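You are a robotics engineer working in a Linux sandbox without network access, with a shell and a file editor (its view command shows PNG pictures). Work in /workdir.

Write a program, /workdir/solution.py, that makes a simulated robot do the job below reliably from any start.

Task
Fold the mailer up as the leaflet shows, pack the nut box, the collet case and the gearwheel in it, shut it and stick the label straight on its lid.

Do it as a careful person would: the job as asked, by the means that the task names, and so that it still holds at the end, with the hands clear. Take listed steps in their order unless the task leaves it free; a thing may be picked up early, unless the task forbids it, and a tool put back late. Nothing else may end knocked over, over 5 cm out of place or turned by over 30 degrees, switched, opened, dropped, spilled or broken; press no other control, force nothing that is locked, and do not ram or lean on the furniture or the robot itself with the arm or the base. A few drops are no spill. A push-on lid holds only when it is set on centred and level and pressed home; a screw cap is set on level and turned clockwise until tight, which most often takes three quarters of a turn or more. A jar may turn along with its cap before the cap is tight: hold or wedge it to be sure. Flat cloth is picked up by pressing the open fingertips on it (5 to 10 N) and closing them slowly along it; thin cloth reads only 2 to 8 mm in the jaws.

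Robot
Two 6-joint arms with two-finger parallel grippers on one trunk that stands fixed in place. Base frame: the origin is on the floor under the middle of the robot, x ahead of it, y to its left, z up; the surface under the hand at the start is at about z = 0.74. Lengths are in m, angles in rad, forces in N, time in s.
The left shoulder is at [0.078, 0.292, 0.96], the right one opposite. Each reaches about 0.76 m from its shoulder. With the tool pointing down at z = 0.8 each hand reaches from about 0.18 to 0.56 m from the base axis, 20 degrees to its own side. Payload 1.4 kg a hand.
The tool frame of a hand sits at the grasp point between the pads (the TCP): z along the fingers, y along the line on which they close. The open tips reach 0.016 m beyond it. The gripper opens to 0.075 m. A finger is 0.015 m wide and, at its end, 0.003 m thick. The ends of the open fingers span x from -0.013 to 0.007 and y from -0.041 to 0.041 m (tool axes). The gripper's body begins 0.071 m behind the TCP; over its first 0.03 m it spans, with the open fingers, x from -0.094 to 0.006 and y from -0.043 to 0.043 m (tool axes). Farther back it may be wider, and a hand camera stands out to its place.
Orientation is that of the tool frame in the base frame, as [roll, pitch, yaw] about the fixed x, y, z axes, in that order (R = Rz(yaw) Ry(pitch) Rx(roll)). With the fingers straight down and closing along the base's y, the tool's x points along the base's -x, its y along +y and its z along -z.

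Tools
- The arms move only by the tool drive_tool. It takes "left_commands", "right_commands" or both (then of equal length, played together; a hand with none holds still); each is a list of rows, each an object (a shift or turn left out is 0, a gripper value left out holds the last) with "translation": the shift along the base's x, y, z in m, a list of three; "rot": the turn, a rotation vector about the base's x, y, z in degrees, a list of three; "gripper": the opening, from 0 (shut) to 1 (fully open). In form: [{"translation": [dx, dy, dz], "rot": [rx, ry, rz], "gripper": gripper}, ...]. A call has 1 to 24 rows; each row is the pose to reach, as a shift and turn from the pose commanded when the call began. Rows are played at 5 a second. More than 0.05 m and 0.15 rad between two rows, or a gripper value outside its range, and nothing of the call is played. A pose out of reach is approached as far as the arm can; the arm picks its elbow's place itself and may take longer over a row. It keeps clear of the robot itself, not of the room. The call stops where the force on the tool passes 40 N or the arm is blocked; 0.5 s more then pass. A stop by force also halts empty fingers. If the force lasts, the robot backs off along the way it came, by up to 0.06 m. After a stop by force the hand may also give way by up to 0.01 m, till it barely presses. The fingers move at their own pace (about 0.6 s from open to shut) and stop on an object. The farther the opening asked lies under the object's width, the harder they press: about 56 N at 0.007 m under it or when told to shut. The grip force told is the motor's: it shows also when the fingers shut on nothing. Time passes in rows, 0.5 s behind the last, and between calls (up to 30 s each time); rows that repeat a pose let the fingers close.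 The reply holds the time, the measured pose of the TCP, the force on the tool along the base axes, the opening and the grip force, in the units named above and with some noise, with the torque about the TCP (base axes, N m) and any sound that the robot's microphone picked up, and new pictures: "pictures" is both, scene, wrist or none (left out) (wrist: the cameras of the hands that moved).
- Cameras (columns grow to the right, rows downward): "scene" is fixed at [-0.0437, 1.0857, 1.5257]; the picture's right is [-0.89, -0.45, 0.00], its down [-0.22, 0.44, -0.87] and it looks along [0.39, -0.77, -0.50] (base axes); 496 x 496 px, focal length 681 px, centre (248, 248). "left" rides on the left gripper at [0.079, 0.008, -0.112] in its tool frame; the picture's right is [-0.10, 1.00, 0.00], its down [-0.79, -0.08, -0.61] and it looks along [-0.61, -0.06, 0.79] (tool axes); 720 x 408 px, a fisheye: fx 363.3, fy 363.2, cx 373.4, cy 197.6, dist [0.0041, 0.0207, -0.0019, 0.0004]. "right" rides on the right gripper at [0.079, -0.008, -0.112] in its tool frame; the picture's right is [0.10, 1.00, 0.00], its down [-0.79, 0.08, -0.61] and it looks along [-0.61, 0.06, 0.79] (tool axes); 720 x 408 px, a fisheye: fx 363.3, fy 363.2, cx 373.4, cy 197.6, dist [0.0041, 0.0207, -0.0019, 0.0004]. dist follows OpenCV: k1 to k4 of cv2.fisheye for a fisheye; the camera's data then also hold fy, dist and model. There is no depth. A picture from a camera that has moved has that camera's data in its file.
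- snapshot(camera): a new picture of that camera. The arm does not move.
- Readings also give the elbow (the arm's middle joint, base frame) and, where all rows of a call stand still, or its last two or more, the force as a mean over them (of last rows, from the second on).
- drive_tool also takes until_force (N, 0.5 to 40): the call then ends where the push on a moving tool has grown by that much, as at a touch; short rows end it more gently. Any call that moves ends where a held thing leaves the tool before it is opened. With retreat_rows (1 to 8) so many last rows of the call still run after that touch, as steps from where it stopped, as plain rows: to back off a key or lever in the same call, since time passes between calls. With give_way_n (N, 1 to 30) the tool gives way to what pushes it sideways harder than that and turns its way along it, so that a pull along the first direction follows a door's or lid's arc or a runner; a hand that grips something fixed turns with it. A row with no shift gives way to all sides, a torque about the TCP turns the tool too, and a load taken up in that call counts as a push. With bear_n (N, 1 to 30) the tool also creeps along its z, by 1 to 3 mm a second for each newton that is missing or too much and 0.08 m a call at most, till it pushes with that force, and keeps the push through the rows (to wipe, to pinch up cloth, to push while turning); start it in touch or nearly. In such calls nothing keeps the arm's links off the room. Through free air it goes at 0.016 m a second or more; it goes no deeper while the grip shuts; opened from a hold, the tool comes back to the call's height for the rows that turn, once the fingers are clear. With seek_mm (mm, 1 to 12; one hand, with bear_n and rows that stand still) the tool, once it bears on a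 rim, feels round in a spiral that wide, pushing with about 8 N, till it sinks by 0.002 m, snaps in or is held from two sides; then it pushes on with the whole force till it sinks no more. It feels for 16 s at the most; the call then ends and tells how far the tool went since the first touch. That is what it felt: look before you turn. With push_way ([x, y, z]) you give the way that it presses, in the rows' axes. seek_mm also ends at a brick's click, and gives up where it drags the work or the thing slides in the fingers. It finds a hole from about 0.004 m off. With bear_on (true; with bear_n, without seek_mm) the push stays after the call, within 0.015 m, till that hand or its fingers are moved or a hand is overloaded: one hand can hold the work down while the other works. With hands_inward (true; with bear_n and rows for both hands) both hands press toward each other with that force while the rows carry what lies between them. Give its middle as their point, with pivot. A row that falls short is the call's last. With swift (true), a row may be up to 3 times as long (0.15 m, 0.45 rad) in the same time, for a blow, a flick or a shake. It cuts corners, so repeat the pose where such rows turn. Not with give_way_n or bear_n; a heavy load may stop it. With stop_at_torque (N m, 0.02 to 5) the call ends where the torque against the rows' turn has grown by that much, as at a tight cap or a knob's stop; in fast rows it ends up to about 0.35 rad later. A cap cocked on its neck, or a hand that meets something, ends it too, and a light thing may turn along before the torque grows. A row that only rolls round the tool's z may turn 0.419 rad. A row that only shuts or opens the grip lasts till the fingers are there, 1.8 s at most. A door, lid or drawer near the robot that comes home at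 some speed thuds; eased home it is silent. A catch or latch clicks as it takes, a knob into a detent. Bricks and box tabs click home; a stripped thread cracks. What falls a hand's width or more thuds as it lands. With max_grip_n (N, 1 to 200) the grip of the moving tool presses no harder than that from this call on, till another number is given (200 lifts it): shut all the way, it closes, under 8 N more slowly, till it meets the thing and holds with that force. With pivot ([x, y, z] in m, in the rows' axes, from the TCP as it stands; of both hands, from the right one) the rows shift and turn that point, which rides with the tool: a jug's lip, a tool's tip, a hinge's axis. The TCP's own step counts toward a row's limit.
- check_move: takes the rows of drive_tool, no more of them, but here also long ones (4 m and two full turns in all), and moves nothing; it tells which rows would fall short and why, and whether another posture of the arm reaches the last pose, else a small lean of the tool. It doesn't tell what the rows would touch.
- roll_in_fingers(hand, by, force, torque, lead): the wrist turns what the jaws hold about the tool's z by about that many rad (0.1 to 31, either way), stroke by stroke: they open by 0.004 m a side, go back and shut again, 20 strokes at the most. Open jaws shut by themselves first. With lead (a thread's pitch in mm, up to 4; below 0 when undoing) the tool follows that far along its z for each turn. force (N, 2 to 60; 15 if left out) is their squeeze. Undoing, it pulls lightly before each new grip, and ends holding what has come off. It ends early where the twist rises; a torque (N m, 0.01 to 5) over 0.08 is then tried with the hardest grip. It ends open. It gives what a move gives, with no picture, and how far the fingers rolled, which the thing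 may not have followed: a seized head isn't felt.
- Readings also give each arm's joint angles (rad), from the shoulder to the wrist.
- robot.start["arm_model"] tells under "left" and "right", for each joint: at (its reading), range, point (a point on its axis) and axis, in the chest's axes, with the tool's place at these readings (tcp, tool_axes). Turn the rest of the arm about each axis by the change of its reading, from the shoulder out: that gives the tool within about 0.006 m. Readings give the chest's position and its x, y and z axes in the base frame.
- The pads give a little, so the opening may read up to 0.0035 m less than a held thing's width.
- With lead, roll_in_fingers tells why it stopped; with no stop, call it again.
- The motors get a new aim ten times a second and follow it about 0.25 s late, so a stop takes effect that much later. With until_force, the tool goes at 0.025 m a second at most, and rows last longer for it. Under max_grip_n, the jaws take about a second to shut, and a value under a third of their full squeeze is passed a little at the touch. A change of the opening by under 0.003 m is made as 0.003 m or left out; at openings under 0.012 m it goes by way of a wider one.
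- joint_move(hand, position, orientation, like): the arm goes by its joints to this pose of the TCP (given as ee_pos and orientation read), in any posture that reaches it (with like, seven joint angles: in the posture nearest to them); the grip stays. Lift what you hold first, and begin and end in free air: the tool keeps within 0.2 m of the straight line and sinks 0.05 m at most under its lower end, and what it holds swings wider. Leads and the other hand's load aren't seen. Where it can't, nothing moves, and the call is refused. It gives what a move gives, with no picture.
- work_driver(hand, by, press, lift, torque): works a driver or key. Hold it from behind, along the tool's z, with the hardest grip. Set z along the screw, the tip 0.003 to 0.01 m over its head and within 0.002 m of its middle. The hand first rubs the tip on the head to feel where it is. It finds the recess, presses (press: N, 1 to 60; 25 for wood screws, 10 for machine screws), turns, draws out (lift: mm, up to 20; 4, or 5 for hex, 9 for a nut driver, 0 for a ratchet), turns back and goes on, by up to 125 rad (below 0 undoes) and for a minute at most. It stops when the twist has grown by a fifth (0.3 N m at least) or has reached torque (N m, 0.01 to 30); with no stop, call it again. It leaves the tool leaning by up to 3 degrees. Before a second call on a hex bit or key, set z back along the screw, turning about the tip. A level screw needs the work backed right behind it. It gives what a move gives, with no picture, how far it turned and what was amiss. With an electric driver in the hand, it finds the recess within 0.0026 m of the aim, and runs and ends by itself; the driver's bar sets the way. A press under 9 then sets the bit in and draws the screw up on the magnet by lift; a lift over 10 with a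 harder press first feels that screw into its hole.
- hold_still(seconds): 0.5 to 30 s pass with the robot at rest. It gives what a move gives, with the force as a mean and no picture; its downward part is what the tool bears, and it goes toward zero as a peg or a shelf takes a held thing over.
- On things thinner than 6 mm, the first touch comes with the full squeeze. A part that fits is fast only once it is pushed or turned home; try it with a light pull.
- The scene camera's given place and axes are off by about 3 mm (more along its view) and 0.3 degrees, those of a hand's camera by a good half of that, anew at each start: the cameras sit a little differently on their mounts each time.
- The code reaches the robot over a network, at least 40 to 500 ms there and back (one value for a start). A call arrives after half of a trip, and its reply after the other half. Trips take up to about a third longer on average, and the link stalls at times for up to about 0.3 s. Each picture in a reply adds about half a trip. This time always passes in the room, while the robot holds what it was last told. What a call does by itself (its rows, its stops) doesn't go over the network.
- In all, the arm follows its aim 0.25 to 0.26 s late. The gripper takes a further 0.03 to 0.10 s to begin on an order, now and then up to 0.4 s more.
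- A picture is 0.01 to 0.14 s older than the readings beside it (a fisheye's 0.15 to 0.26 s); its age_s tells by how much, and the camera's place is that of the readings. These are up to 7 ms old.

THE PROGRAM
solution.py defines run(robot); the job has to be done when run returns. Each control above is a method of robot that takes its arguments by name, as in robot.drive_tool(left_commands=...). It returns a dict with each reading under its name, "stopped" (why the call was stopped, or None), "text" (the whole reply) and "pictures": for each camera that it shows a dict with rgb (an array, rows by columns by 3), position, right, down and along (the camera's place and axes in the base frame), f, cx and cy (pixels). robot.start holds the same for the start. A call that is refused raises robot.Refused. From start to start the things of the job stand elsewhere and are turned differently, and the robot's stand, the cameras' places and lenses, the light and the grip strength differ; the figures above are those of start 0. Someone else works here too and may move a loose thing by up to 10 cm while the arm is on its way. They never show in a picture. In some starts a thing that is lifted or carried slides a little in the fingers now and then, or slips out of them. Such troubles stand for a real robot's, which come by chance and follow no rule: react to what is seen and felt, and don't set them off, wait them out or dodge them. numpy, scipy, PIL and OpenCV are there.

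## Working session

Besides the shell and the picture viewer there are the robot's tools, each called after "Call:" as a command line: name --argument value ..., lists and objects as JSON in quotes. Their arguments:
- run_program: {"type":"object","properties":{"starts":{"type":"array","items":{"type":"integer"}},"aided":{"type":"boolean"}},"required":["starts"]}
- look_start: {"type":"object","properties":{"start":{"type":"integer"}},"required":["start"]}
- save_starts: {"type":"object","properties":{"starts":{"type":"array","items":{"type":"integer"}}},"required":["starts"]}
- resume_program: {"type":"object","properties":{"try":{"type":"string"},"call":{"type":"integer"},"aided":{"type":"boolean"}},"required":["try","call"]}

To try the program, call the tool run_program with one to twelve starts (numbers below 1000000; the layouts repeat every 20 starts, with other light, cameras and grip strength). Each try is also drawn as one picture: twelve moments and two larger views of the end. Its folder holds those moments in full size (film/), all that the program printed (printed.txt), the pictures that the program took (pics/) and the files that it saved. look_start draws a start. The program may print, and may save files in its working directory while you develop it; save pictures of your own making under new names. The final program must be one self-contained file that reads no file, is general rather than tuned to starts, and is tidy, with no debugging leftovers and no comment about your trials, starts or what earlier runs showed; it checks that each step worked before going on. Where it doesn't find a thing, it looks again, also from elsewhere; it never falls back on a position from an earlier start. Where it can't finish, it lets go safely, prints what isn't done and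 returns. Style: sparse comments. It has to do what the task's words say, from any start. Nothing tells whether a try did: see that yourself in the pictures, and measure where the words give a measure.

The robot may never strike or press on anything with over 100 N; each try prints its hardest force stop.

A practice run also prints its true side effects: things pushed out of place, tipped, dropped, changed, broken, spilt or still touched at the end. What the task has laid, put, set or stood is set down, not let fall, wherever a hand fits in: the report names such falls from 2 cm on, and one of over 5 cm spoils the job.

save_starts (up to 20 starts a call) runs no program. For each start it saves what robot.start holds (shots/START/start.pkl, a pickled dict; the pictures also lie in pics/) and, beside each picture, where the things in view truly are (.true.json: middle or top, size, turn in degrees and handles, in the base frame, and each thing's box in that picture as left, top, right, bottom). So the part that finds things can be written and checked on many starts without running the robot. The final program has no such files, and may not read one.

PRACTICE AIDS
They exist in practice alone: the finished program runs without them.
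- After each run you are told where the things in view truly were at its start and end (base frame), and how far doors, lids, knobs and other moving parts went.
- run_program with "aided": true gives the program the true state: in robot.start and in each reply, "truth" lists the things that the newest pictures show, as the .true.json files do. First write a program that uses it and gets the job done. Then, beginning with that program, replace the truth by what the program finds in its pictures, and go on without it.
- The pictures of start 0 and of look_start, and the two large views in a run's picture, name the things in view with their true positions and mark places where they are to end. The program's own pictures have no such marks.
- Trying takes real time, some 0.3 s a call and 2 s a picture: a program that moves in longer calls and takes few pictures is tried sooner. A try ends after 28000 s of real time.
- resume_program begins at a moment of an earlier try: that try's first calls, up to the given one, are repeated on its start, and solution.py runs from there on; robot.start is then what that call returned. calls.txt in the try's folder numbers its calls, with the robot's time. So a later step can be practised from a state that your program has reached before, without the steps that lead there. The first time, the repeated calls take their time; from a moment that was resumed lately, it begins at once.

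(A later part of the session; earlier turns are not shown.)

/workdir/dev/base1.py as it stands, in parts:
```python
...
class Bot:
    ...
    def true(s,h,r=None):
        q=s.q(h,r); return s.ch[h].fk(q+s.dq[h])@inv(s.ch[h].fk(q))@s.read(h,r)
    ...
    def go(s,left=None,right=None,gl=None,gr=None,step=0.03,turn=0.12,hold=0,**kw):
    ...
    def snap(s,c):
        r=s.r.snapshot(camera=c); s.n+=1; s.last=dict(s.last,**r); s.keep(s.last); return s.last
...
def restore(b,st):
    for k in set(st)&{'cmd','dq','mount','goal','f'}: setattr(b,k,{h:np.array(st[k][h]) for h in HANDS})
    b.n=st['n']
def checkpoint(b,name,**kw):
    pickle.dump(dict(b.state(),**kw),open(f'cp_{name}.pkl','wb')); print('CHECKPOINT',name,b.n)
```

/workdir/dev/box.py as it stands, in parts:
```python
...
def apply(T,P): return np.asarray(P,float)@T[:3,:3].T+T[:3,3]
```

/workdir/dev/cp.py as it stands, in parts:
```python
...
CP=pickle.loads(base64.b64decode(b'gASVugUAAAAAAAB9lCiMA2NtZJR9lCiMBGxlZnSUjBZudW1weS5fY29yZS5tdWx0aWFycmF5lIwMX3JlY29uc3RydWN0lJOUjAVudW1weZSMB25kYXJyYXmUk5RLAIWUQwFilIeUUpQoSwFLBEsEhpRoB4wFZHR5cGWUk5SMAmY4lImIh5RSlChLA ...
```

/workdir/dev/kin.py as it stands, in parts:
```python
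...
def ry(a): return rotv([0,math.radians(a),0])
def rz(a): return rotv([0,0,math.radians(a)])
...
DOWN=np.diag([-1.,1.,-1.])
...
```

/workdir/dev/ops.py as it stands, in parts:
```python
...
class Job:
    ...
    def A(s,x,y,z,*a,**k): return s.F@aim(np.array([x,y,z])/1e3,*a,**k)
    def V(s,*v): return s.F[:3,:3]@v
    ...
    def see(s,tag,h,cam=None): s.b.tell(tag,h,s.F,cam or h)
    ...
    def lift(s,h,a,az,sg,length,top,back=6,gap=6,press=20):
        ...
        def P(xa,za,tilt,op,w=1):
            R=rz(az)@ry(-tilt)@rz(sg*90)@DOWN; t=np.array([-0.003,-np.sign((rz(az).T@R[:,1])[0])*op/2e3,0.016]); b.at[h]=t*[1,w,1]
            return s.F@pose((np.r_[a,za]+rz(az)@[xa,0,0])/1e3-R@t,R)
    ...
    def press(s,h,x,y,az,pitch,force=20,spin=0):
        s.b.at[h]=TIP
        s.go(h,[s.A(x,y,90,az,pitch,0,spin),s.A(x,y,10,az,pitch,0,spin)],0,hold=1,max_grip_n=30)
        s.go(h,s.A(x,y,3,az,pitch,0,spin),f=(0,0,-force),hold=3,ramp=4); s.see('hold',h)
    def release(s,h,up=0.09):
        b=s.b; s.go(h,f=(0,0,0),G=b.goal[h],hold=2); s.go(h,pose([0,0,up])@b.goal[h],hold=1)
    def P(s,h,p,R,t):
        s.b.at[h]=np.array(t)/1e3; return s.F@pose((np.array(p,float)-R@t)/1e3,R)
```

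Call:
resume_program --try "006_start9" --call 12 --aided true

```text
start 9: the program ran to its end; ended at 59 s after 30 calls; force stops 0; side effects: none; picture: runs/023_start9/film.png
truly, at the start (base frame, m): mailer middle [0.38, -0.086, 0.741], turned -84.0 degrees; nut box middle [0.446, 0.284, 0.748], turned 22.0 degrees; mailer inside top [0.384, -0.085, 0.743], turned -84.0 degrees; collet case middle [0.367, 0.377, 0.748], turned -94.0 degrees; gearwheel middle [0.304, 0.219, 0.748], turned -131.0 degrees; label middle [0.56, -0.28, 0.806], turned -90.0 degrees; mailer left inner wall middle [0.36, 0.1, 0.741], turned to -0.0 degrees (shut 90.0, open 0.0); mailer front wall middle [0.296, -0.095, 0.741], turned to 0.0 degrees (shut 90.0, open 0.0); mailer left wall top middle [0.364, 0.065, 0.741], turned to -0.0 degrees (shut 90.0, open 0.0); mailer left front ear middle [0.287, 0.007, 0.741], turned to -0.0 degrees (shut 90.0, open 0.0); mailer left outer wall middle [0.367, 0.03, 0.741], turned to -0.0 degrees (shut 90.0, open 0.0); mailer right front ear middle [0.308, -0.197, 0.741], turned to -0.0 degrees (shut 90.0, open 0.0); mailer left back ear middle [0.451, 0.025, 0.741], turned to 0.0 degrees (shut 90.0, open 0.0); mailer right outer wall middle [0.392, -0.201, 0.741], turned to -0.0 degrees (shut 90.0, open 0.0); mailer back wall middle [0.463, -0.077, 0.741], turned to -0.0 degrees (shut 90.0, open 0.0); leaflet middle [0.634, 0.293, 0.873], turned -91.0 degrees
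truly, at the end (base frame, m): mailer middle [0.38, -0.086, 0.741], turned -84.0 degrees; nut box middle [0.446, 0.284, 0.748], turned 22.0 degrees; mailer inside top [0.384, -0.085, 0.743], turned -84.0 degrees; collet case middle [0.367, 0.377, 0.748], turned -94.0 degrees; gearwheel middle [0.304, 0.219, 0.748], turned -131.0 degrees; label middle [0.56, -0.28, 0.806], turned -90.0 degrees; mailer left outer wall middle [0.367, 0.029, 0.742], turned to 0.0 degrees (shut 90.0, open 0.0); mailer right front ear middle [0.309, -0.197, 0.742], turned to 0.0 degrees (shut 90.0, open 0.0); mailer left back ear middle [0.451, 0.025, 0.742], turned to 0.0 degrees (shut 90.0, open 0.0); mailer front wall middle [0.297, -0.095, 0.742], turned to 0.0 degrees (shut 90.0, open 0.0); mailer back wall middle [0.464, -0.077, 0.742], turned to 0.0 degrees (shut 90.0, open 0.0); mailer left wall top middle [0.363, 0.065, 0.742], turned to -0.0 degrees (shut 90.0, open 0.0); mailer right outer wall middle [0.392, -0.201, 0.742], turned to 0.0 degrees (shut 90.0, open 0.0); mailer left front ear middle [0.287, 0.007, 0.742], turned to 0.0 degrees (shut 90.0, open 0.0); mailer right wall top middle [0.396, -0.237, 0.742], turned to -0.0 degrees (shut 90.0, open 0.0); mailer left inner wall middle [0.36, 0.1, 0.742], turned to -0.0 degrees (shut 90.0, open 0.0)
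truly, parts that move: mailer left inner wall turns from 90 (shut) to 0 (open) degrees: -0 at the start, -0 to -0 on the way, -0 at the end; mailer front wall turns from 90 (shut) to 0 (open) degrees: 0 at the start, 0 to 0 on the way, 0 at the end; mailer left wall top turns from 90 (shut) to 0 (open) degrees: -0 at the start, -0 to -0 on the way, -0 at the end; mailer left front ear turns from 90 (shut) to 0 (open) degrees: -0 at the start, -0 to -0 on the way, 0 at the end; mailer left outer wall turns from 90 (shut) to 0 (open) degrees: -0 at the start, -0 to -0 on the way, 0 at the end; mailer right front ear turns from 90 (shut) to 0 (open) degrees: -0 at the start, -0 to -0 on the way, 0 at the end; mailer left back ear turns from 90 (shut) to 0 (open) degrees: 0 at the start, 0 to 0 on the way, 0 at the end; mailer right outer wall turns from 90 (shut) to 0 (open) degrees: -0 at the start, -0 to -0 on the way, 0 at the end
hold n=15 tip [ 8.1 53.  -1. ] lag [ 6.8 -7.6  3.7] F [  0.7  -1.9 -21.7] op 0.0 g 28.6 rot [2.  1.2 0.4] | M [0.38, -0.086, 0.741] -84.0 0
touch n=18 tip [-86.5 -46.4   1.3] lag [ 0.6  0.7 -4. ] F [ 0.3  1.7 -7.5] op 75.0 g 0.1 rot [-0.1 -0.  -0.3] | M [0.38, -0.086, 0.741] -84.0 0
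edge n=20 tip [-74.6 -47.1   2.4] lag [-4.   1.3 -5. ] F [ 5.8  2.  -6. ] op 75.0 g 0.3 rot [-0.5 -1.1 -0.5] | M [0.38, -0.086, 0.741] -84.0 0
carry n=22 tip [-40.9 -39.9  26.6] lag [-32.5  -5.5  -7. ] F [ 0.6 -1.   2.1] op 75.0 g 0.1 rot [ 1.1 -6.7 -0.2] | M [0.38, -0.086, 0.741] -84.0 0
carry n=24 tip [-33.8 -44.2  47.8] lag [-24.6  -1.4  -4.5] F [-0.1 -0.2  0.7] op 75.0 g 0.0 rot [-0.1 -5.9 -0.3] | M [0.38, -0.086, 0.741] -84.0 0
80 n=26 tip [-21.2 -45.8  44.3] lag [-0.4  0.1 -1.1] F [-0.2  0.2 -0.3] op 75.0 g 0.2 rot [-0.2 -0.5 -0.1] | M [0.38, -0.086, 0.741] -84.0 0
125 n=28 tip [ 12.1 -46.2  37.1] lag [-0.1  0.5 -1.4] F [-0.1  0.3 -0.6] op 75.0 g 0.1 rot [-0.2 -0.3 -0.2] | M [0.38, -0.086, 0.741] -84.0 0
140 n=30 tip [ 20.2 -45.6  29.4] lag [ 0.4 -0.2 -1.6] F [-0.   0.4 -0.7] op 75.0 g 0.2 rot [-0.4 -0.2 -0.2] | M [0.38, -0.086, 0.741] -84.0 0
145 n=32 tip [ 21.3 -46.3  25.6] lag [ 1.7  0.5 -1. ] F [ 0.   0.3 -0.5] op 75.0 g 0.1 rot [-0.4 -0.1 -0.3] | M [0.38, -0.086, 0.741] -84.0 0
150 n=34 tip [ 23.5 -46.1  22.5] lag [ 1.6  0.4 -1.1] F [ 0.   0.3 -0.6] op 75.0 g 0.1 rot [-0.4 -0.1 -0.3] | M [0.38, -0.086, 0.741] -84.0 0
155 n=36 tip [ 25.1 -46.5  19.2] lag [ 1.8  0.7 -1.3] F [ 0.   0.4 -0.7] op 75.0 g 0.1 rot [-0.5 -0.1 -0.3] | M [0.38, -0.086, 0.741] -84.0 0
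rest n=38 tip [-53.2 -45.3  99.1] lag [ 1.5 -0.3  3.1] F [-0.  -0.7  2.2] op 75.0 g 0.0 rot [-0.1  0.4 -0. ] | M [0.38, -0.086, 0.741] -84.0 0
rest n=42 tip [12.8 44.8 89. ] lag [2.2 0.2 4. ] F [-0.4  1.6  1.8] op 0.0 g 28.3 rot [-0.   0.1 -0.1] | M [0.38, -0.086, 0.741] -84.0 0
```

```bash
cd /workdir/dev
cat > e6.py <<'E'
def run(robot):
    b=Bot(robot); restore(b,CP); j=Job(b,CP['F']); h='right'
    j.lift(h,(-51.5,-55),180,-1,65,38,back=5,gap=5)
    j.press('left',15,45,-90,45); checkpoint(b,'a',F=j.F)
    R=ry(-4)@rz(90)@ry(-20)@DOWN; t=np.array([-3,37.5*np.sign(-R[0,1]),16])
    def W(a,r,dz=0): return j.P(h,(-51.5-r*math.cos(math.radians(a)),-40,1.5+r*math.sin(math.radians(a))+dz),R,t)
    j.go(h,[W(0,72,50),W(0,72,5)],75,hold=1); j.see('touch',h)
    j.go(h,W(12,65,-10),f=(5,0,0),hold=3,ramp=3); j.see('edge',h)
    for A in([16,20,24],[28,32,36,40,45]):
        j.go(h,[W(a,65,-10) for a in A],f=[(4*math.cos(math.radians(a)),0,-2*math.sin(math.radians(a))) for a in A],hold=1); j.see('carry',h)
    j.go(h,[W(55,55),W(65,45),W(80,45)],f=(0,0,0),hold=1); j.see('80',h)
    for A in([95,110,125],[135,140],[145],[150],[155]):
        j.go(h,[W(a,45,0) for a in A],hold=2); j.see(str(A[-1]),h)
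    j.go(h,[W(a,50) for a in(130,100,70)]+[W(70,110)],hold=2); j.see('rest',h); b.snap('scene')
    j.release('left'); j.see('rest','left'); checkpoint(b,'b',F=j.F)
E
./mk ../runs/006_start9/cp_cal.pkl e6.py
```

```text
(no output)
```

Call:
resume_program --try "006_start9" --call 12 --aided true

```text
start 9: the program ran to its end; ended at 79 s after 45 calls; force stops 0; side effects: none; picture: runs/024_start9/film.png
truly, at the start (base frame, m): mailer middle [0.38, -0.086, 0.741], turned -84.0 degrees; nut box middle [0.446, 0.284, 0.748], turned 22.0 degrees; mailer inside top [0.384, -0.085, 0.743], turned -84.0 degrees; collet case middle [0.367, 0.377, 0.748], turned -94.0 degrees; gearwheel middle [0.304, 0.219, 0.748], turned -131.0 degrees; label middle [0.56, -0.28, 0.806], turned -90.0 degrees; mailer left inner wall middle [0.36, 0.1, 0.741], turned to -0.0 degrees (shut 90.0, open 0.0); mailer front wall middle [0.296, -0.095, 0.741], turned to 0.0 degrees (shut 90.0, open 0.0); mailer left wall top middle [0.364, 0.065, 0.741], turned to -0.0 degrees (shut 90.0, open 0.0); mailer left front ear middle [0.287, 0.007, 0.741], turned to -0.0 degrees (shut 90.0, open 0.0); mailer left outer wall middle [0.367, 0.03, 0.741], turned to -0.0 degrees (shut 90.0, open 0.0); mailer right front ear middle [0.308, -0.197, 0.741], turned to -0.0 degrees (shut 90.0, open 0.0); mailer left back ear middle [0.451, 0.025, 0.741], turned to 0.0 degrees (shut 90.0, open 0.0); mailer right outer wall middle [0.392, -0.201, 0.741], turned to -0.0 degrees (shut 90.0, open 0.0); mailer back wall middle [0.463, -0.077, 0.741], turned to -0.0 degrees (shut 90.0, open 0.0); leaflet middle [0.634, 0.293, 0.873], turned -91.0 degrees
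truly, at the end (base frame, m): mailer middle [0.381, -0.086, 0.742], turned -83.0 degrees; nut box middle [0.446, 0.284, 0.748], turned 22.0 degrees; mailer inside top [0.385, -0.086, 0.743], turned -83.0 degrees; collet case middle [0.367, 0.377, 0.748], turned -94.0 degrees; gearwheel middle [0.304, 0.219, 0.748], turned -131.0 degrees; label middle [0.56, -0.28, 0.806], turned -90.0 degrees; mailer front wall middle [0.301, -0.097, 0.754], turned to 23.3 degrees (shut 90.0, open 0.0); mailer left outer wall middle [0.367, 0.029, 0.742], turned to 0.1 degrees (shut 90.0, open 0.0); mailer right front ear middle [0.315, -0.198, 0.754], turned to 0.0 degrees (shut 90.0, open 0.0); mailer left back ear middle [0.45, 0.026, 0.742], turned to 0.0 degrees (shut 90.0, open 0.0); mailer back wall middle [0.465, -0.076, 0.741], turned to -0.0 degrees (shut 90.0, open 0.0); mailer left front ear middle [0.289, 0.005, 0.754], turned to 0.0 degrees (shut 90.0, open 0.0); mailer left wall top middle [0.362, 0.064, 0.742], turned to -0.0 degrees (shut 90.0, open 0.0); mailer right outer wall middle [0.396, -0.202, 0.742], turned to 0.0 degrees (shut 90.0, open 0.0); mailer left inner wall middle [0.358, 0.099, 0.742], turned to -0.0 degrees (shut 90.0, open 0.0); mailer right wall top middle [0.401, -0.237, 0.742], turned to -0.0 degrees (shut 90.0, open 0.0)
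truly, parts that move: mailer left inner wall turns from 90 (shut) to 0 (open) degrees: -0 at the start, -0 to -0 on the way, -0 at the end; mailer front wall turns from 90 (shut) to 0 (open) degrees: 0 at the start, 0 to 49.4 on the way, 23.3 at the end; mailer left wall top turns from 90 (shut) to 0 (open) degrees: -0 at the start, -0 to -0 on the way, -0 at the end; mailer left front ear turns from 90 (shut) to 0 (open) degrees: -0 at the start, -0 to -0 on the way, 0 at the end; mailer left outer wall turns from 90 (shut) to 0 (open) degrees: -0 at the start, -0 to 0.1 on the way, 0.1 at the end; mailer right front ear turns from 90 (shut) to 0 (open) degrees: -0 at the start, -0 to -0 on the way, 0 at the end; mailer left back ear turns from 90 (shut) to 0 (open) degrees: 0 at the start, 0 to 0 on the way, 0 at the end; mailer right outer wall turns from 90 (shut) to 0 (open) degrees: -0 at the start, -0 to 0.1 on the way, 0 at the end
3368 -1.2608]
  unreachable right [ 0.3623 -0.1466  0.8323] 0.0568 [ 0.48    1.0669  0.9883  1.5359  1.3438 -1.2707]
  unreachable right [ 0.3623 -0.1466  0.8323] 0.0568 [ 0.48    1.0669  0.9883  1.5359  1.3438 -1.2707]
  TEXT 27 ['right hand out of reach, approached as far as the arm can: row 2 (row 2: joint 4 at its end (1 is at the shoulder); short by 0.007 m and 0.0 rad)']
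off n=28 tip [-50.8 -53.   55.6] lag [0. 0. 0.] F [0. 0. 0.] op 69.5 g 0.1 rot [0. 0. 0.] | M [0.379, -0.086, 0.742] -84.0 0 | fw 15
hold n=31 tip [12.5 53.5 -0.6] lag [ 2.5 -8.3  3.4] F [  0.6  -2.  -21.8] op 0.0 g 8.0 rot [1.6 1.1 0.4] | M [0.379, -0.086, 0.741] -84.0 0 | fw 15
CHECKPOINT a 31
touch n=33 tip [-84.9 -41.5   7.3] lag [-1.3  1.5 -1.4] F [ 0.1  1.  -2.5] op 74.6 g 0.0 rot [-0.2  0.1  0.3] | M [0.379, -0.086, 0.741] -84.0 0 | fw 15
edge n=35 tip [-73.1 -40.5   6.1] lag [-4.2  0.6 -1.7] F [ 4.3  0.3 -0.4] op 75.0 g 1.8 rot [ 0.1 -1.3  0.1] | M [0.379, -0.086, 0.741] -84.0 0 | fw 15
carry n=37 tip [-70.5 -40.6  15.3] lag [-2.7  0.6  2. ] F [ 2.9 -0.7  2.6] op 75.0 g 1.3 rot [-0.  -0.9  0. ] | M [0.379, -0.086, 0.741] -84.0 0 | fw 23
carry n=39 tip [-61.6 -41.3  32.3] lag [1.4 1.3 4.6] F [ 2.5 -0.9  2.7] op 74.8 g 1.6 rot [-0.2  0.2  0.2] | M [0.379, -0.086, 0.741] -84.0 0 | fw 40
80 n=41 tip [-54.5 -43.8  37.2] lag [31.   3.8  8.1] F [ 3.6 -0.7  0.9] op 75.0 g 1.7 rot [-0.3  6.7  0.1] | M [0.381, -0.086, 0.741] -83.0 0 | fw 47
125 n=43 tip [-52.3 -45.4  33.4] lag [60.8  5.3  4.4] F [ 7.   0.  -4.6] op 75.0 g 2.4 rot [-0.5 13.5 -0.6] | M [0.381, -0.086, 0.741] -83.0 0 | fw 49
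140 n=45 tip [-57.7 -45.6  25.7] lag [74.2  5.4  4.2] F [ 8.5 -0.2 -5.2] op 75.0 g 2.0 rot [-0.7 16.5 -0.8] | M [0.381, -0.086, 0.741] -83.0 0 | fw 43
145 n=47 tip [-59.6 -46.2  22.7] lag [78.2  6.1  4.1] F [ 8.9 -0.3 -5.5] op 75.0 g 1.9 rot [-0.6 17.4 -1. ] | M [0.381, -0.086, 0.741] -83.0 0 | fw 40
150 n=49 tip [-61.7 -46.   19.6] lag [82.3  5.9  3.9] F [ 9.3 -0.5 -5.5] op 75.0 g 1.9 rot [-0.6 18.1 -1.1] | M [0.381, -0.086, 0.741] -83.0 0 | fw 37
155 n=51 tip [-64.1 -46.6  15.1] lag [86.3  6.4  5. ] F [ 9.8 -0.7 -5. ] op 75.0 g 2.1 rot [-0.7 19.1 -1.1] | M [0.381, -0.086, 0.741] -83.0 0 | fw 33
rest n=53 tip [-52.5 -43.  100.5] lag [0.7 3.  3.7] F [-0.1 -0.4  2.2] op 74.6 g 0.1 rot [0.  0.4 0.1] | M [0.381, -0.086, 0.741] -83.0 0 | fw 23
rest n=57 tip [14.3 45.6 89.8] lag [ 0.6 -0.5  3.2] F [-0.   0.6  1.1] op 0.0 g 8.1 rot [ 0.3  0.5 -0.1] | M [0.381, -0.086, 0.742] -83.0 0 | fw 23
CHECKPOINT b 57
```

```bash
cd /workdir/dev; cat > e6.py <<'E'
def run(robot):
    b=Bot(robot); restore(b,CP); j=Job(b,CP['F']); h='right'
    R=ry(-4)@rz(90)@ry(-20)@DOWN; t=np.array([-3,37.5*np.sign(-R[0,1]),16])
    def W(a,r,dz=0): return j.P(h,(-51.5-r*math.cos(math.radians(a)),-40,1.5+r*math.sin(math.radians(a))+dz),R,t)
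    j.go(h,[W(0,72,50),W(0,72,5)],75,hold=1)
    j.go(h,W(12,65,-10),f=(4,0,0),hold=2,ramp=3)
    A=np.arange(18,76,6.)
    j.go(h,[W(a,65,-10) for a in A],f=[(3*math.cos(math.radians(a)),0,0.5*math.cos(math.radians(a))) for a in A],hold=1); j.see('carry',h)
    j.go(h,[W(80,62,-10),W(90,45)],f=(0,0,0),hold=1); j.see('90',h)
    for A in([110,125],[135,140],[145],[150],[155]):
        j.go(h,[W(a,45,0) for a in A],f=(0.5,0,-0.5),hold=2); j.see(str(A[-1]),h)
    j.go(h,[W(a,50) for a in(130,100,70)]+[W(70,110)],f=(0,0,0),hold=2); j.see('rest',h); b.snap('scene')
    j.release('left'); j.see('rest','left'); checkpoint(b,'b',F=j.F)
E
./mk ../runs/024_start9/cp_a.pkl e6.py
```

```text
(no output)
```

Call:
resume_program --try "024_start9" --call 31 --aided true

```text
start 9: the program ran to its end; ended at 78 s after 22 calls; force stops 0; side effects: none; picture: runs/025_start9/film.png
truly, at the start (base frame, m): mailer middle [0.38, -0.086, 0.741], turned -84.0 degrees; nut box middle [0.446, 0.284, 0.748], turned 22.0 degrees; mailer inside top [0.384, -0.085, 0.743], turned -84.0 degrees; collet case middle [0.367, 0.377, 0.748], turned -94.0 degrees; gearwheel middle [0.304, 0.219, 0.748], turned -131.0 degrees; label middle [0.56, -0.28, 0.806], turned -90.0 degrees; mailer left inner wall middle [0.36, 0.1, 0.741], turned to -0.0 degrees (shut 90.0, open 0.0); mailer front wall middle [0.296, -0.095, 0.741], turned to 0.0 degrees (shut 90.0, open 0.0); mailer left wall top middle [0.364, 0.065, 0.741], turned to -0.0 degrees (shut 90.0, open 0.0); mailer left front ear middle [0.287, 0.007, 0.741], turned to -0.0 degrees (shut 90.0, open 0.0); mailer left outer wall middle [0.367, 0.03, 0.741], turned to -0.0 degrees (shut 90.0, open 0.0);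 mailer right front ear middle [0.308, -0.197, 0.741], turned to -0.0 degrees (shut 90.0, open 0.0); mailer left back ear middle [0.451, 0.025, 0.741], turned to 0.0 degrees (shut 90.0, open 0.0); mailer right outer wall middle [0.392, -0.201, 0.741], turned to -0.0 degrees (shut 90.0, open 0.0); mailer back wall middle [0.463, -0.077, 0.741], turned to -0.0 degrees (shut 90.0, open 0.0); leaflet middle [0.634, 0.293, 0.873], turned -91.0 degrees
truly, at the end (base frame, m): mailer middle [0.379, -0.086, 0.742], turned -84.0 degrees; nut box middle [0.446, 0.284, 0.748], turned 22.0 degrees; mailer inside top [0.383, -0.086, 0.743], turned -84.0 degrees; collet case middle [0.367, 0.377, 0.748], turned -94.0 degrees; gearwheel middle [0.304, 0.219, 0.748], turned -131.0 degrees; label middle [0.56, -0.28, 0.806], turned -90.0 degrees; mailer left outer wall middle [0.367, 0.029, 0.742], turned to 0.1 degrees (shut 90.0, open 0.0); mailer right front ear middle [0.309, -0.197, 0.75], turned to 0.0 degrees (shut 90.0, open 0.0); mailer front wall middle [0.297, -0.095, 0.75], turned to 15.7 degrees (shut 90.0, open 0.0); mailer left back ear middle [0.451, 0.025, 0.742], turned to 0.0 degrees (shut 90.0, open 0.0); mailer back wall middle [0.463, -0.077, 0.741], turned to -0.0 degrees (shut 90.0, open 0.0); mailer left wall top middle [0.363, 0.065, 0.742], turned to -0.0 degrees (shut 90.0, open 0.0); mailer left front ear middle [0.288, 0.007, 0.75], turned to 0.0 degrees (shut 90.0, open 0.0); mailer right outer wall middle [0.392, -0.201, 0.742], turned to 0.1 degrees (shut 90.0, open 0.0); mailer right wall top middle [0.395, -0.237, 0.742], turned to -0.0 degrees (shut 90.0, open 0.0); mailer left inner wall middle [0.36, 0.1, 0.742], turned to -0.0 degrees (shut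 90.0, open 0.0)
truly, parts that move: mailer left inner wall turns from 90 (shut) to 0 (open) degrees: -0 at the start, -0 to -0 on the way, -0 at the end; mailer front wall turns from 90 (shut) to 0 (open) degrees: 0 at the start, 0 to 40.2 on the way, 15.7 at the end; mailer left wall top turns from 90 (shut) to 0 (open) degrees: -0 at the start, -0 to -0 on the way, -0 at the end; mailer left front ear turns from 90 (shut) to 0 (open) degrees: -0 at the start, -0 to -0 on the way, 0 at the end; mailer left outer wall turns from 90 (shut) to 0 (open) degrees: -0 at the start, -0 to 0.1 on the way, 0.1 at the end; mailer right front ear turns from 90 (shut) to 0 (open) degrees: -0 at the start, -0 to -0 on the way, 0 at the end; mailer left back ear turns from 90 (shut) to 0 (open) degrees: 0 at the start, 0 to 0 on the way, 0 at the end; mailer right outer wall turns from 90 (shut) to 0 (open) degrees: -0 at the start, -0 to 0.1 on the way, 0.1 at the end
carry n=35 tip [-27.7 -39.5  54.1] lag [-6.1 -0.4 -1.4] F [ 0.1 -0.3  0.5] op 74.6 g 0.0 rot [ 0.6 -1.4  0.2] | M [0.379, -0.086, 0.741] -84.0 0 | fw 16
90 n=37 tip [-15.1 -42.9  45. ] lag [1.1 2.8 0.9] F [-0.2  0.2  0.6] op 74.6 g 0.0 rot [-0.2 -0.2  0. ] | M [0.379, -0.086, 0.741] -84.0 0 | fw 16
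125 n=39 tip [ 15.9 -42.6  38. ] lag [-4.   2.6 -0.2] F [ 0.   0.5 -0.3] op 74.6 g 0.0 rot [-0.3 -0.8  0.4] | M [0.379, -0.086, 0.741] -84.0 0 | fw 16
140 n=41 tip [ 23.4 -42.8  30.4] lag [-2.9  2.7 -0.5] F [ 0.1  0.5 -0.5] op 74.6 g 0.1 rot [-0.3 -0.8  0.3] | M [0.379, -0.086, 0.741] -84.0 0 | fw 16
145 n=43 tip [ 25.3 -42.9  27. ] lag [-2.4  2.8 -0.3] F [ 0.1  0.5 -0.4] op 74.6 g 0.0 rot [-0.3 -0.7  0.3] | M [0.379, -0.086, 0.741] -84.0 0 | fw 16
150 n=45 tip [ 27.7 -43.7  24. ] lag [-2.7  3.6 -0.6] F [ 0.1  0.7 -0.6] op 74.6 g 0.0 rot [-0.4 -0.8  0.3] | M [0.379, -0.086, 0.741] -84.0 0 | fw 16
155 n=47 tip [ 29.5 -43.6  19.9] lag [-2.7  3.5 -0. ] F [ 0.1  0.6 -0.3] op 74.6 g 0.0 rot [-0.4 -0.7  0.3] | M [0.379, -0.086, 0.741] -84.0 0 | fw 16
rest n=49 tip [-53.2 -43.8 101. ] lag [1.4 3.8 3.2] F [-0.1 -0.1  1.7] op 74.6 g 0.1 rot [-0.2  0.3  0.4] | M [0.379, -0.086, 0.741] -84.0 0 | fw 16
rest n=53 tip [13.1 47.2 91.1] lag [ 1.8 -2.2  1.9] F [0.1 0.2 0.1] op 0.0 g 7.7 rot [-0.   0.2 -0.2] | M [0.379, -0.086, 0.742] -84.0 0 | fw 16
CHECKPOINT b 53
```

```bash
cd /workdir/dev; cat > e6.py <<'E'
def run(robot):
    b=Bot(robot); restore(b,CP); j=Job(b,CP['F']); h='right'
    R=ry(-8)@rz(90)@ry(-20)@DOWN; t=np.array([-3,34*np.sign(-R[0,1]),16])
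    def W(a,r,dz=0): return j.P(h,(-51.5-r*math.cos(math.radians(a)),-40,1.5+r*math.sin(math.radians(a))+dz),R,t)
    j.go(h,[W(0,72,50),W(0,72,5)],68,hold=1,max_grip_n=40)
    j.go(h,W(12,65,-10),f=(4,0,0),hold=2,ramp=3); j.see('edge',h)
    j.go(h,W(12,65,-10),f=(6,0,0),hold=2,ramp=2); j.see('edge',h)
    for A in([18,24,30],[36,42,48],[54,60,66],[72,78]):
        j.go(h,[W(a,65,-10) for a in A],f=[(5.5*math.cos(math.radians(a))+1,0,-1.5*math.sin(math.radians(2*a))) for a in A],hold=1); j.see('carry',h)
    j.go(h,[W(84,62,-10),W(95,45)],f=(0,0,0),hold=1); j.see('90',h)
    for A in([110,125],[135,140],[145],[150],[155]):
        j.go(h,[W(a,45,0) for a in A],f=(0.5,0,-0.5),hold=2); j.see(str(A[-1]),h)
    j.go(h,[W(a,50) for a in(130,100,70)]+[W(70,110)],f=(0,0,0),hold=2); j.see('rest',h); b.snap('scene')
    j.release('left'); j.see('rest','left'); checkpoint(b,'b',F=j.F)
E
./mk ../runs/024_start9/cp_a.pkl e6.py
```

```text
(no output)
```

Call:
resume_program --try "024_start9" --call 31 --aided true

```text
start 9: the program ran to its end; ended at 83 s after 31 calls; force stops 0; side effects: none; picture: runs/026_start9/film.png
truly, at the start (base frame, m): mailer middle [0.38, -0.086, 0.741], turned -84.0 degrees; nut box middle [0.446, 0.284, 0.748], turned 22.0 degrees; mailer inside top [0.384, -0.085, 0.743], turned -84.0 degrees; collet case middle [0.367, 0.377, 0.748], turned -94.0 degrees; gearwheel middle [0.304, 0.219, 0.748], turned -131.0 degrees; label middle [0.56, -0.28, 0.806], turned -90.0 degrees; mailer left inner wall middle [0.36, 0.1, 0.741], turned to -0.0 degrees (shut 90.0, open 0.0); mailer front wall middle [0.296, -0.095, 0.741], turned to 0.0 degrees (shut 90.0, open 0.0); mailer left wall top middle [0.364, 0.065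, 0.741], turned to -0.0 degrees (shut 90.0, open 0.0); mailer left front ear middle [0.287, 0.007, 0.741], turned to -0.0 degrees (shut 90.0, open 0.0); mailer left outer wall middle [0.367, 0.03, 0.741], turned to -0.0 degrees (shut 90.0, open 0.0); mailer right front ear middle [0.308, -0.197, 0.741], turned to -0.0 degrees (shut 90.0, open 0.0); mailer left back ear middle [0.451, 0.025, 0.741], turned to 0.0 degrees (shut 90.0, open 0.0); mailer right outer wall middle [0.392, -0.201, 0.741], turned to -0.0 degrees (shut 90.0, open 0.0); mailer back wall middle [0.463, -0.077, 0.741], turned to -0.0 degrees (shut 90.0, open 0.0); leaflet middle [0.634, 0.293, 0.873], turned -91.0 degrees
truly, at the end (base frame, m): mailer middle [0.382, -0.087, 0.741], turned -83.0 degrees; nut box middle [0.446, 0.284, 0.748], turned 22.0 degrees; mailer inside top [0.386, -0.086, 0.743], turned -83.0 degrees; collet case middle [0.367, 0.377, 0.748], turned -94.0 degrees; gearwheel middle [0.304, 0.219, 0.748], turned -131.0 degrees; label middle [0.56, -0.28, 0.806], turned -90.0 degrees; mailer front wall middle [0.31, -0.096, 0.766], turned to 50.3 degrees (shut 90.0, open 0.0); mailer right front ear middle [0.324, -0.198, 0.765], turned to 0.0 degrees (shut 90.0, open 0.0); mailer left outer wall middle [0.367, 0.028, 0.742], turned to 0.0 degrees (shut 90.0, open 0.0); mailer left front ear middle [0.298, 0.006, 0.765], turned to 0.0 degrees (shut 90.0, open 0.0); mailer left back ear middle [0.45, 0.026, 0.742], turned to 0.0 degrees (shut 90.0, open 0.0); mailer back wall middle [0.465, -0.076, 0.742], turned to 0.0 degrees (shut 90.0, open 0.0); mailer left wall top middle [0.362, 0.064, 0.742], turned to -0.0 degrees (shut 90.0, open 0.0); mailer right outer wall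 middle [0.397, -0.202, 0.742], turned to 0.1 degrees (shut 90.0, open 0.0); mailer left inner wall middle [0.357, 0.099, 0.742], turned to -0.0 degrees (shut 90.0, open 0.0); mailer right wall top middle [0.401, -0.237, 0.742], turned to -0.0 degrees (shut 90.0, open 0.0)
truly, parts that move: mailer left inner wall turns from 90 (shut) to 0 (open) degrees: -0 at the start, -0 to -0 on the way, -0 at the end; mailer front wall turns from 90 (shut) to 0 (open) degrees: 0 at the start, 0 to 90.4 on the way, 50.3 at the end; mailer left wall top turns from 90 (shut) to 0 (open) degrees: -0 at the start, -0 to -0 on the way, -0 at the end; mailer left front ear turns from 90 (shut) to 0 (open) degrees: -0 at the start, -0 to -0 on the way, 0 at the end; mailer left outer wall turns from 90 (shut) to 0 (open) degrees: -0 at the start, -0 to 0.1 on the way, 0 at the end; mailer right front ear turns from 90 (shut) to 0 (open) degrees: -0 at the start, -0 to -0 on the way, 0 at the end; mailer left back ear turns from 90 (shut) to 0 (open) degrees: 0 at the start, 0 to 0 on the way, 0 at the end; mailer right outer wall turns from 90 (shut) to 0 (open) degrees: -0 at the start, -0 to 0.1 on the way, 0.1 at the end
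edge n=34 tip [-76.6 -41.7   7.5] lag [-4.5  1.7 -1.1] F [3.2 0.2 0.4] op 67.2 g 2.0 rot [-0.1 -1.3  0.1] | M [0.379, -0.086, 0.741] -84.0 0 | fw 15
edge n=36 tip [-75.4 -41.7   8.1] lag [-5.6  1.7 -1.7] F [ 5.1  0.3 -0.1] op 67.3 g 2.8 rot [-0.  -1.5  0.1] | M [0.379, -0.086, 0.741] -84.0 0 | fw 15
carry n=38 tip [-69.3 -41.9  23.8] lag [-4.5  1.9  1.6] F [ 4.4 -0.7  2.4] op 67.3 g 2.2 rot [ 0.  -1.2  0.1] | M [0.38, -0.086, 0.741] -84.0 0 | fw 30
carry n=40 tip [-58.5 -42.8  38. ] lag [-2.7  2.8  3.2] F [ 3.6 -0.6  2.6] op 67.2 g 1.6 rot [-0.1 -0.7  0.3] | M [0.38, -0.086, 0.741] -83.0 0 | fw 45
carry n=42 tip [-41.7 -42.7  50.7] lag [-2.5  2.7  1.6] F [ 2.5 -0.2  0.8] op 67.2 g 1.3 rot [-0.  -0.6  0.3] | M [0.38, -0.086, 0.741] -83.0 0 | fw 64
carry n=44 tip [-36.5 -43.3  52.3] lag [4.9 3.4 4.2] F [ 2.2 -0.4  1.5] op 67.2 g 1.4 rot [0.  0.8 0.4] | M [0.38, -0.086, 0.741] -83.0 0 | fw 69
90 n=46 tip [-35.  -44.4  43.1] lag [20.   4.4  4.6] F [ 2.4  0.2 -1.3] op 67.2 g 0.7 rot [-0.1  4.2  0.3] | M [0.38, -0.086, 0.741] -83.0 0 | fw 71
125 n=48 tip [-16.2 -45.2  33.1] lag [22.9  5.1  6.7] F [ 3.2  0.1 -1.2] op 67.2 g 1.4 rot [-0.2  5.1  0.3] | M [0.38, -0.086, 0.741] -83.0 0 | fw 88
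140 n=50 tip [-15.3 -44.8  25.1] lag [30.3  4.6  6.8] F [ 3.9  0.3 -2.1] op 67.2 g 2.0 rot [-0.5  6.4  0.3] | M [0.38, -0.086, 0.741] -83.0 0 | fw 89
145 n=52 tip [-14.9 -45.   22.1] lag [32.3  4.9  6.7] F [ 4.1  0.3 -2.4] op 67.2 g 2.2 rot [-0.5  6.7  0.1] | M [0.38, -0.086, 0.741] -83.0 0 | fw 89
150 n=54 tip [-14.5 -45.2  18. ] lag [33.9  5.1  7.5] F [ 4.3  0.3 -2.3] op 67.2 g 1.7 rot [-0.5  7.2  0.1] | M [0.38, -0.086, 0.741] -83.0 0 | fw 90
155 n=56 tip [-14.5 -45.1  15.5] lag [35.6  5.   6.5] F [ 4.6  0.4 -3.3] op 67.3 g 1.7 rot [-0.4  7.7 -0. ] | M [0.38, -0.086, 0.741] -83.0 0 | fw 90
rest n=58 tip [-56.  -43.3 104.8] lag [0.5 3.3 1.5] F [-0.1  0.   0.7] op 67.0 g 0.1 rot [0.1 0.  0.4] | M [0.382, -0.087, 0.741] -83.0 0 | fw 50
rest n=62 tip [13.9 44.2 90.4] lag [1.  0.8 2.6] F [-0.2  1.1  1.3] op 0.0 g 8.1 rot [ 0.   0.2 -0.1] | M [0.382, -0.087, 0.741] -83.0 0 | fw 50
CHECKPOINT b 62
```

```bash
cd /workdir/dev; cat >> ops.py <<'E'
    def arc(s,h,W,T,A,f,tol=0.002,tries=4):
        b=s.b
        for k in range(tries):
            s.go(h,[W(a) for a in A],f=[f*T(a) for a in A],hold=2); A=A[-1:]
            lag=(apply(b.goal[h],b.at[h])-apply(b.true(h),b.at[h]))@s.V(*T(A[0]))
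            f=min(f+max(lag,-0.005)*150,8)
            if lag<tol: break
        return f
E
cat > e6.py <<'E'
def run(robot):
    b=Bot(robot); restore(b,CP); j=Job(b,CP['F']); h='right'
    R=ry(-8)@rz(90)@ry(-20)@DOWN; t=np.array([-3,34*np.sign(-R[0,1]),16])
    def W(a,r=50,dz=0): return j.P(h,(-51.5-r*math.cos(math.radians(a)),-40,1.5+r*math.sin(math.radians(a))+dz),R,t)
    T=lambda a:np.array([math.sin(math.radians(a)),0,math.cos(math.radians(a))])
    j.go(h,[W(0,72,50),W(0,72,5)],68,hold=1,max_grip_n=40)
    j.go(h,W(12,65,-10),f=(6,0,0),hold=2,ramp=3)
    A=np.arange(18,80,6.)
    j.go(h,[W(a,65,-12) for a in A],f=[(3*math.cos(math.radians(a))+3.5,0,-0.5*math.sin(math.radians(2*a))) for a in A],hold=1); j.see('carry',h)
    f=3
    for A,wait in([90,100,110,120],0),([70,90,110,120],20),([80,100,120,130,140],0),([90,120,130,140,150],0),([100,120,140,150,160],0):
        f=j.arc(h,W,T,A,f); j.see(f'{A[-1]} f {f:.1f}',h)
        if wait: robot.hold_still(seconds=wait); b.n+=1; j.see('waited',h)
        j.go(h,[W(a,50) for a in(110,80,50)],f=(0,0,0),hold=6,ramp=1); j.see('rest',h)
    j.go(h,W(70,110),hold=2)
    j.release('left'); j.see('rest','left'); checkpoint(b,'b',F=j.F)
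E
./mk ../runs/024_start9/cp_a.pkl e6.py
```

```text
(no output)
```

Call:
resume_program --try "024_start9" --call 31 --aided true

```text
start 9: the program ran to its end; ended at 125 s after 39 calls; force stops 0; side effects: none; picture: runs/027_start9/film.png
truly, at the start (base frame, m): mailer middle [0.38, -0.086, 0.741], turned -84.0 degrees; nut box middle [0.446, 0.284, 0.748], turned 22.0 degrees; mailer inside top [0.384, -0.085, 0.743], turned -84.0 degrees; collet case middle [0.367, 0.377, 0.748], turned -94.0 degrees; gearwheel middle [0.304, 0.219, 0.748], turned -131.0 degrees; label middle [0.56, -0.28, 0.806], turned -90.0 degrees; mailer left inner wall middle [0.36, 0.1, 0.741], turned to -0.0 degrees (shut 90.0, open 0.0); mailer front wall middle [0.296, -0.095, 0.741], turned to 0.0 degrees (shut 90.0, open 0.0); mailer left wall top middle [0.364, 0.065, 0.741], turned to -0.0 degrees (shut 90.0, open 0.0); mailer left front ear middle [0.287, 0.007, 0.741], turned to -0.0 degrees (shut 90.0, open 0.0); mailer left outer wall middle [0.367, 0.03, 0.741], turned to -0.0 degrees (shut 90.0, open 0.0); mailer right front ear middle [0.308, -0.197, 0.741], turned to -0.0 degrees (shut 90.0, open 0.0); mailer left back ear middle [0.451, 0.025, 0.741], turned to 0.0 degrees (shut 90.0, open 0.0); mailer right outer wall middle [0.392, -0.201, 0.741], turned to -0.0 degrees (shut 90.0, open 0.0); mailer back wall middle [0.463, -0.077, 0.741], turned to -0.0 degrees (shut 90.0, open 0.0); leaflet middle [0.634, 0.293, 0.873], turned -91.0 degrees
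truly, at the end (base frame, m): mailer middle [0.38, -0.086, 0.742], turned -83.0 degrees; nut box middle [0.446, 0.284, 0.748], turned 22.0 degrees; mailer inside top [0.384, -0.086, 0.743], turned -83.0 degrees; collet case middle [0.367, 0.377, 0.748], turned -94.0 degrees; gearwheel middle [0.304, 0.219, 0.748], turned -131.0 degrees; label middle [0.56, -0.28, 0.806], turned -90.0 degrees; mailer right front ear middle [0.329, -0.191, 0.773], turned to -34.4 degrees (shut 90.0, open 0.0); mailer front wall middle [0.33, -0.092, 0.774], turned to 92.1 degrees (shut 90.0, open 0.0); mailer left front ear middle [0.306, 0.004, 0.773], turned to -34.4 degrees (shut 90.0, open 0.0); mailer left outer wall middle [0.367, 0.029, 0.742], turned to 0.0 degrees (shut 90.0, open 0.0); mailer left back ear middle [0.451, 0.025, 0.742], turned to 0.0 degrees (shut 90.0, open 0.0); mailer back wall middle [0.464, -0.077, 0.741], turned to 0.0 degrees (shut 90.0, open 0.0); mailer left wall top middle [0.363, 0.065, 0.742], turned to -0.0 degrees (shut 90.0, open 0.0); mailer right outer wall middle [0.394, -0.201, 0.742], turned to 0.0 degrees (shut 90.0, open 0.0); mailer left inner wall middle [0.359, 0.099, 0.742], turned to -0.0 degrees (shut 90.0, open 0.0); mailer right wall top middle [0.398, -0.237, 0.742], turned to -0.0 degrees (shut 90.0, open 0.0)
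truly, parts that move: mailer left inner wall turns from 90 (shut) to 0 (open) degrees: -0 at the start, -0 to -0 on the way, -0 at the end; mailer front wall turns from 90 (shut) to 0 (open) degrees: 0 at the start, 0 to 158.2 on the way, 92.1 at the end; mailer left wall top turns from 90 (shut) to 0 (open) degrees: -0 at the start, -0 to -0 on the way, -0 at the end; mailer left front ear turns from 90 (shut) to 0 (open) degrees: -0 at the start, -68.4 to -0 on the way, -34.4 at the end; mailer left outer wall turns from 90 (shut) to 0 (open) degrees: -0 at the start, -0 to 0.1 on the way, 0 at the end; mailer right front ear turns from 90 (shut) to 0 (open) degrees: -0 at the start, -68.4 to -0 on the way, -34.4 at the end; mailer left back ear turns from 90 (shut) to 0 (open) degrees: 0 at the start, 0 to 0 on the way, 0 at the end; mailer right outer wall turns from 90 (shut) to 0 (open) degrees: -0 at the start, -0 to 0.1 on the way, 0 at the end
carry n=35 tip [-23.7 -41.9  56.7] lag [-7.1  1.9 -2.2] F [2.8 0.1 0.3] op 67.3 g 1.4 rot [ 0.1 -2.2 -0. ] | M [0.38, -0.086, 0.741] -84.0 0 | fw 82
120 f 3.3 n=37 tip [  5.  -42.2  46. ] lag [2.2 2.2 0.2] F [ 2.8  0.2 -2. ] op 67.3 g 1.3 rot [ 0.2  0.4 -0.3] | M [0.38, -0.086, 0.741] -84.0 0 | fw 117
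rest n=39 tip [-48.9 -42.8  38.6] lag [-1.2  2.8  2.6] F [-0.3 -0.3  1.9] op 67.2 g 0.0 rot [0.  0.2 0.2] | M [0.38, -0.086, 0.741] -84.0 0 | fw 59
120 f 3.2 n=41 tip [  7.7 -42.5  46.1] lag [-0.5  2.4  0.1] F [ 2.7  0.4 -1.7] op 67.3 g 0.8 rot [-0.2 -0.1 -0.2] | M [0.38, -0.086, 0.741] -84.0 0 | fw 120
waited n=43 tip [  7.7 -42.5  46.1] lag [-0.5  2.4  0.1] F [ 2.7  0.4 -1.7] op 67.3 g 0.8 rot [-0.2 -0.1 -0.2] | M [0.38, -0.086, 0.741] -84.0 0 | fw 120
rest n=45 tip [-51.1 -42.7  39.4] lag [0.9 2.7 1.8] F [0.1 0.  0.6] op 67.2 g 0.1 rot [-0.   0.5  0.4] | M [0.38, -0.086, 0.741] -84.0 0 | fw 71
140 f 4.6 n=50 tip [ 21.3 -42.2  37.8] lag [-0.8  2.2 -2.7] F [ 3.3  0.8 -5.5] op 67.3 g 1.2 rot [ 0.   0.  -0.2] | M [0.38, -0.086, 0.741] -84.0 0 | lfe -6 | fw 138 | rfe -6
rest n=52 tip [-51.4 -42.2  40.2] lag [1.3 2.1 1. ] F [0.1 0.2 0.1] op 67.2 g 0.1 rot [-0.2  0.3  0.2] | M [0.38, -0.086, 0.741] -84.0 0 | rfe -1 | fw 80 | lfe -1
150 f 8.0 n=57 tip [ 25.4 -41.9  33.2] lag [ 0.1  1.9 -5.3] F [  4.7   1.3 -10.6] op 67.3 g 0.9 rot [ 0.2  0.1 -0.2] | M [0.38, -0.086, 0.741] -84.0 0 | lfe -20 | fw 144 | rfe -20
rest n=59 tip [-48.6 -42.8  40. ] lag [-1.5  2.8  1.2] F [-0.   0.2  0.4] op 67.2 g 0.0 rot [-0.1  0.2  0.2] | M [0.38, -0.086, 0.741] -84.0 0 | rfe -6 | fw 84 | lfe -6
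160 f 8.0 n=64 tip [ 44.  -41.6  29.5] lag [-14.1   1.6  -9.4] F [  2.4   1.5 -10.7] op 67.2 g 0.5 rot [-0.  -2.9 -0.2] | M [0.38, -0.086, 0.741] -83.0 0 | lfe -68 | fw 158 | rfe -68
rest n=66 tip [-51.1 -42.2  37.8] lag [1.  2.2 3.4] F [-0.2 -0.5  2.5] op 67.2 g 0.0 rot [-0.   0.5  0.1] | M [0.38, -0.086, 0.741] -83.0 0 | rfe -34 | fw 92 | lfe -34
rest n=70 tip [15.  46.6 90.1] lag [ 0.  -1.6  2.9] F [-0.2  0.6  0.8] op 0.0 g 7.8 rot [ 0.1  0.2 -0. ] | M [0.38, -0.086, 0.742] -83.0 0 | rfe -34 | fw 92 | lfe -34
CHECKPOINT b 70
```

```bash
cd /workdir/dev; cat >> ops.py <<'E'
    def wait(s,t):
        s.b.last=dict(s.b.last,**s.b.r.hold_still(seconds=t)); s.b.n+=1
E
cat > e6.py <<'E'
def run(robot):
    b=Bot(robot); restore(b,CP); j=Job(b,CP['F']); h='right'
    R=ry(-8)@rz(90)@ry(-20)@DOWN; t=np.array([-3,34*np.sign(-R[0,1]),16])
    def W(a,r=50,dz=0): return j.P(h,(-51.5-r*math.cos(math.radians(a)),-40,1.5+r*math.sin(math.radians(a))+dz),R,t)
    T=lambda a:np.array([math.sin(math.radians(a)),0,math.cos(math.radians(a))])
    j.go(h,[W(0,72,50),W(0,72,5)],68,hold=1,max_grip_n=40)
    j.go(h,W(12,65,-10),f=(6,0,0),hold=2,ramp=3)
    A=np.arange(18,80,6.)
    j.go(h,[W(a,65,-12) for a in A],f=[(3*math.cos(math.radians(a))+3.5,0,-0.5*math.sin(math.radians(2*a))) for a in A],hold=1)
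    f=3
    for wait in 5,10,15,30:
        f=j.arc(h,W,T,[90,110,120,132],f); j.wait(wait); j.see(f'f {f:.1f} {wait}',h)
        j.go(h,[W(a,50) for a in(110,80,60)],f=(0,0,0),hold=6,ramp=1); j.see('rest',h)
    j.go(h,W(70,110),hold=2)
    j.release('left'); j.see('rest','left'); j.wait(30); j.see('rest','left'); checkpoint(b,'b',F=j.F)
E
./mk ../runs/024_start9/cp_a.pkl e6.py
```

```text
(no output)
```

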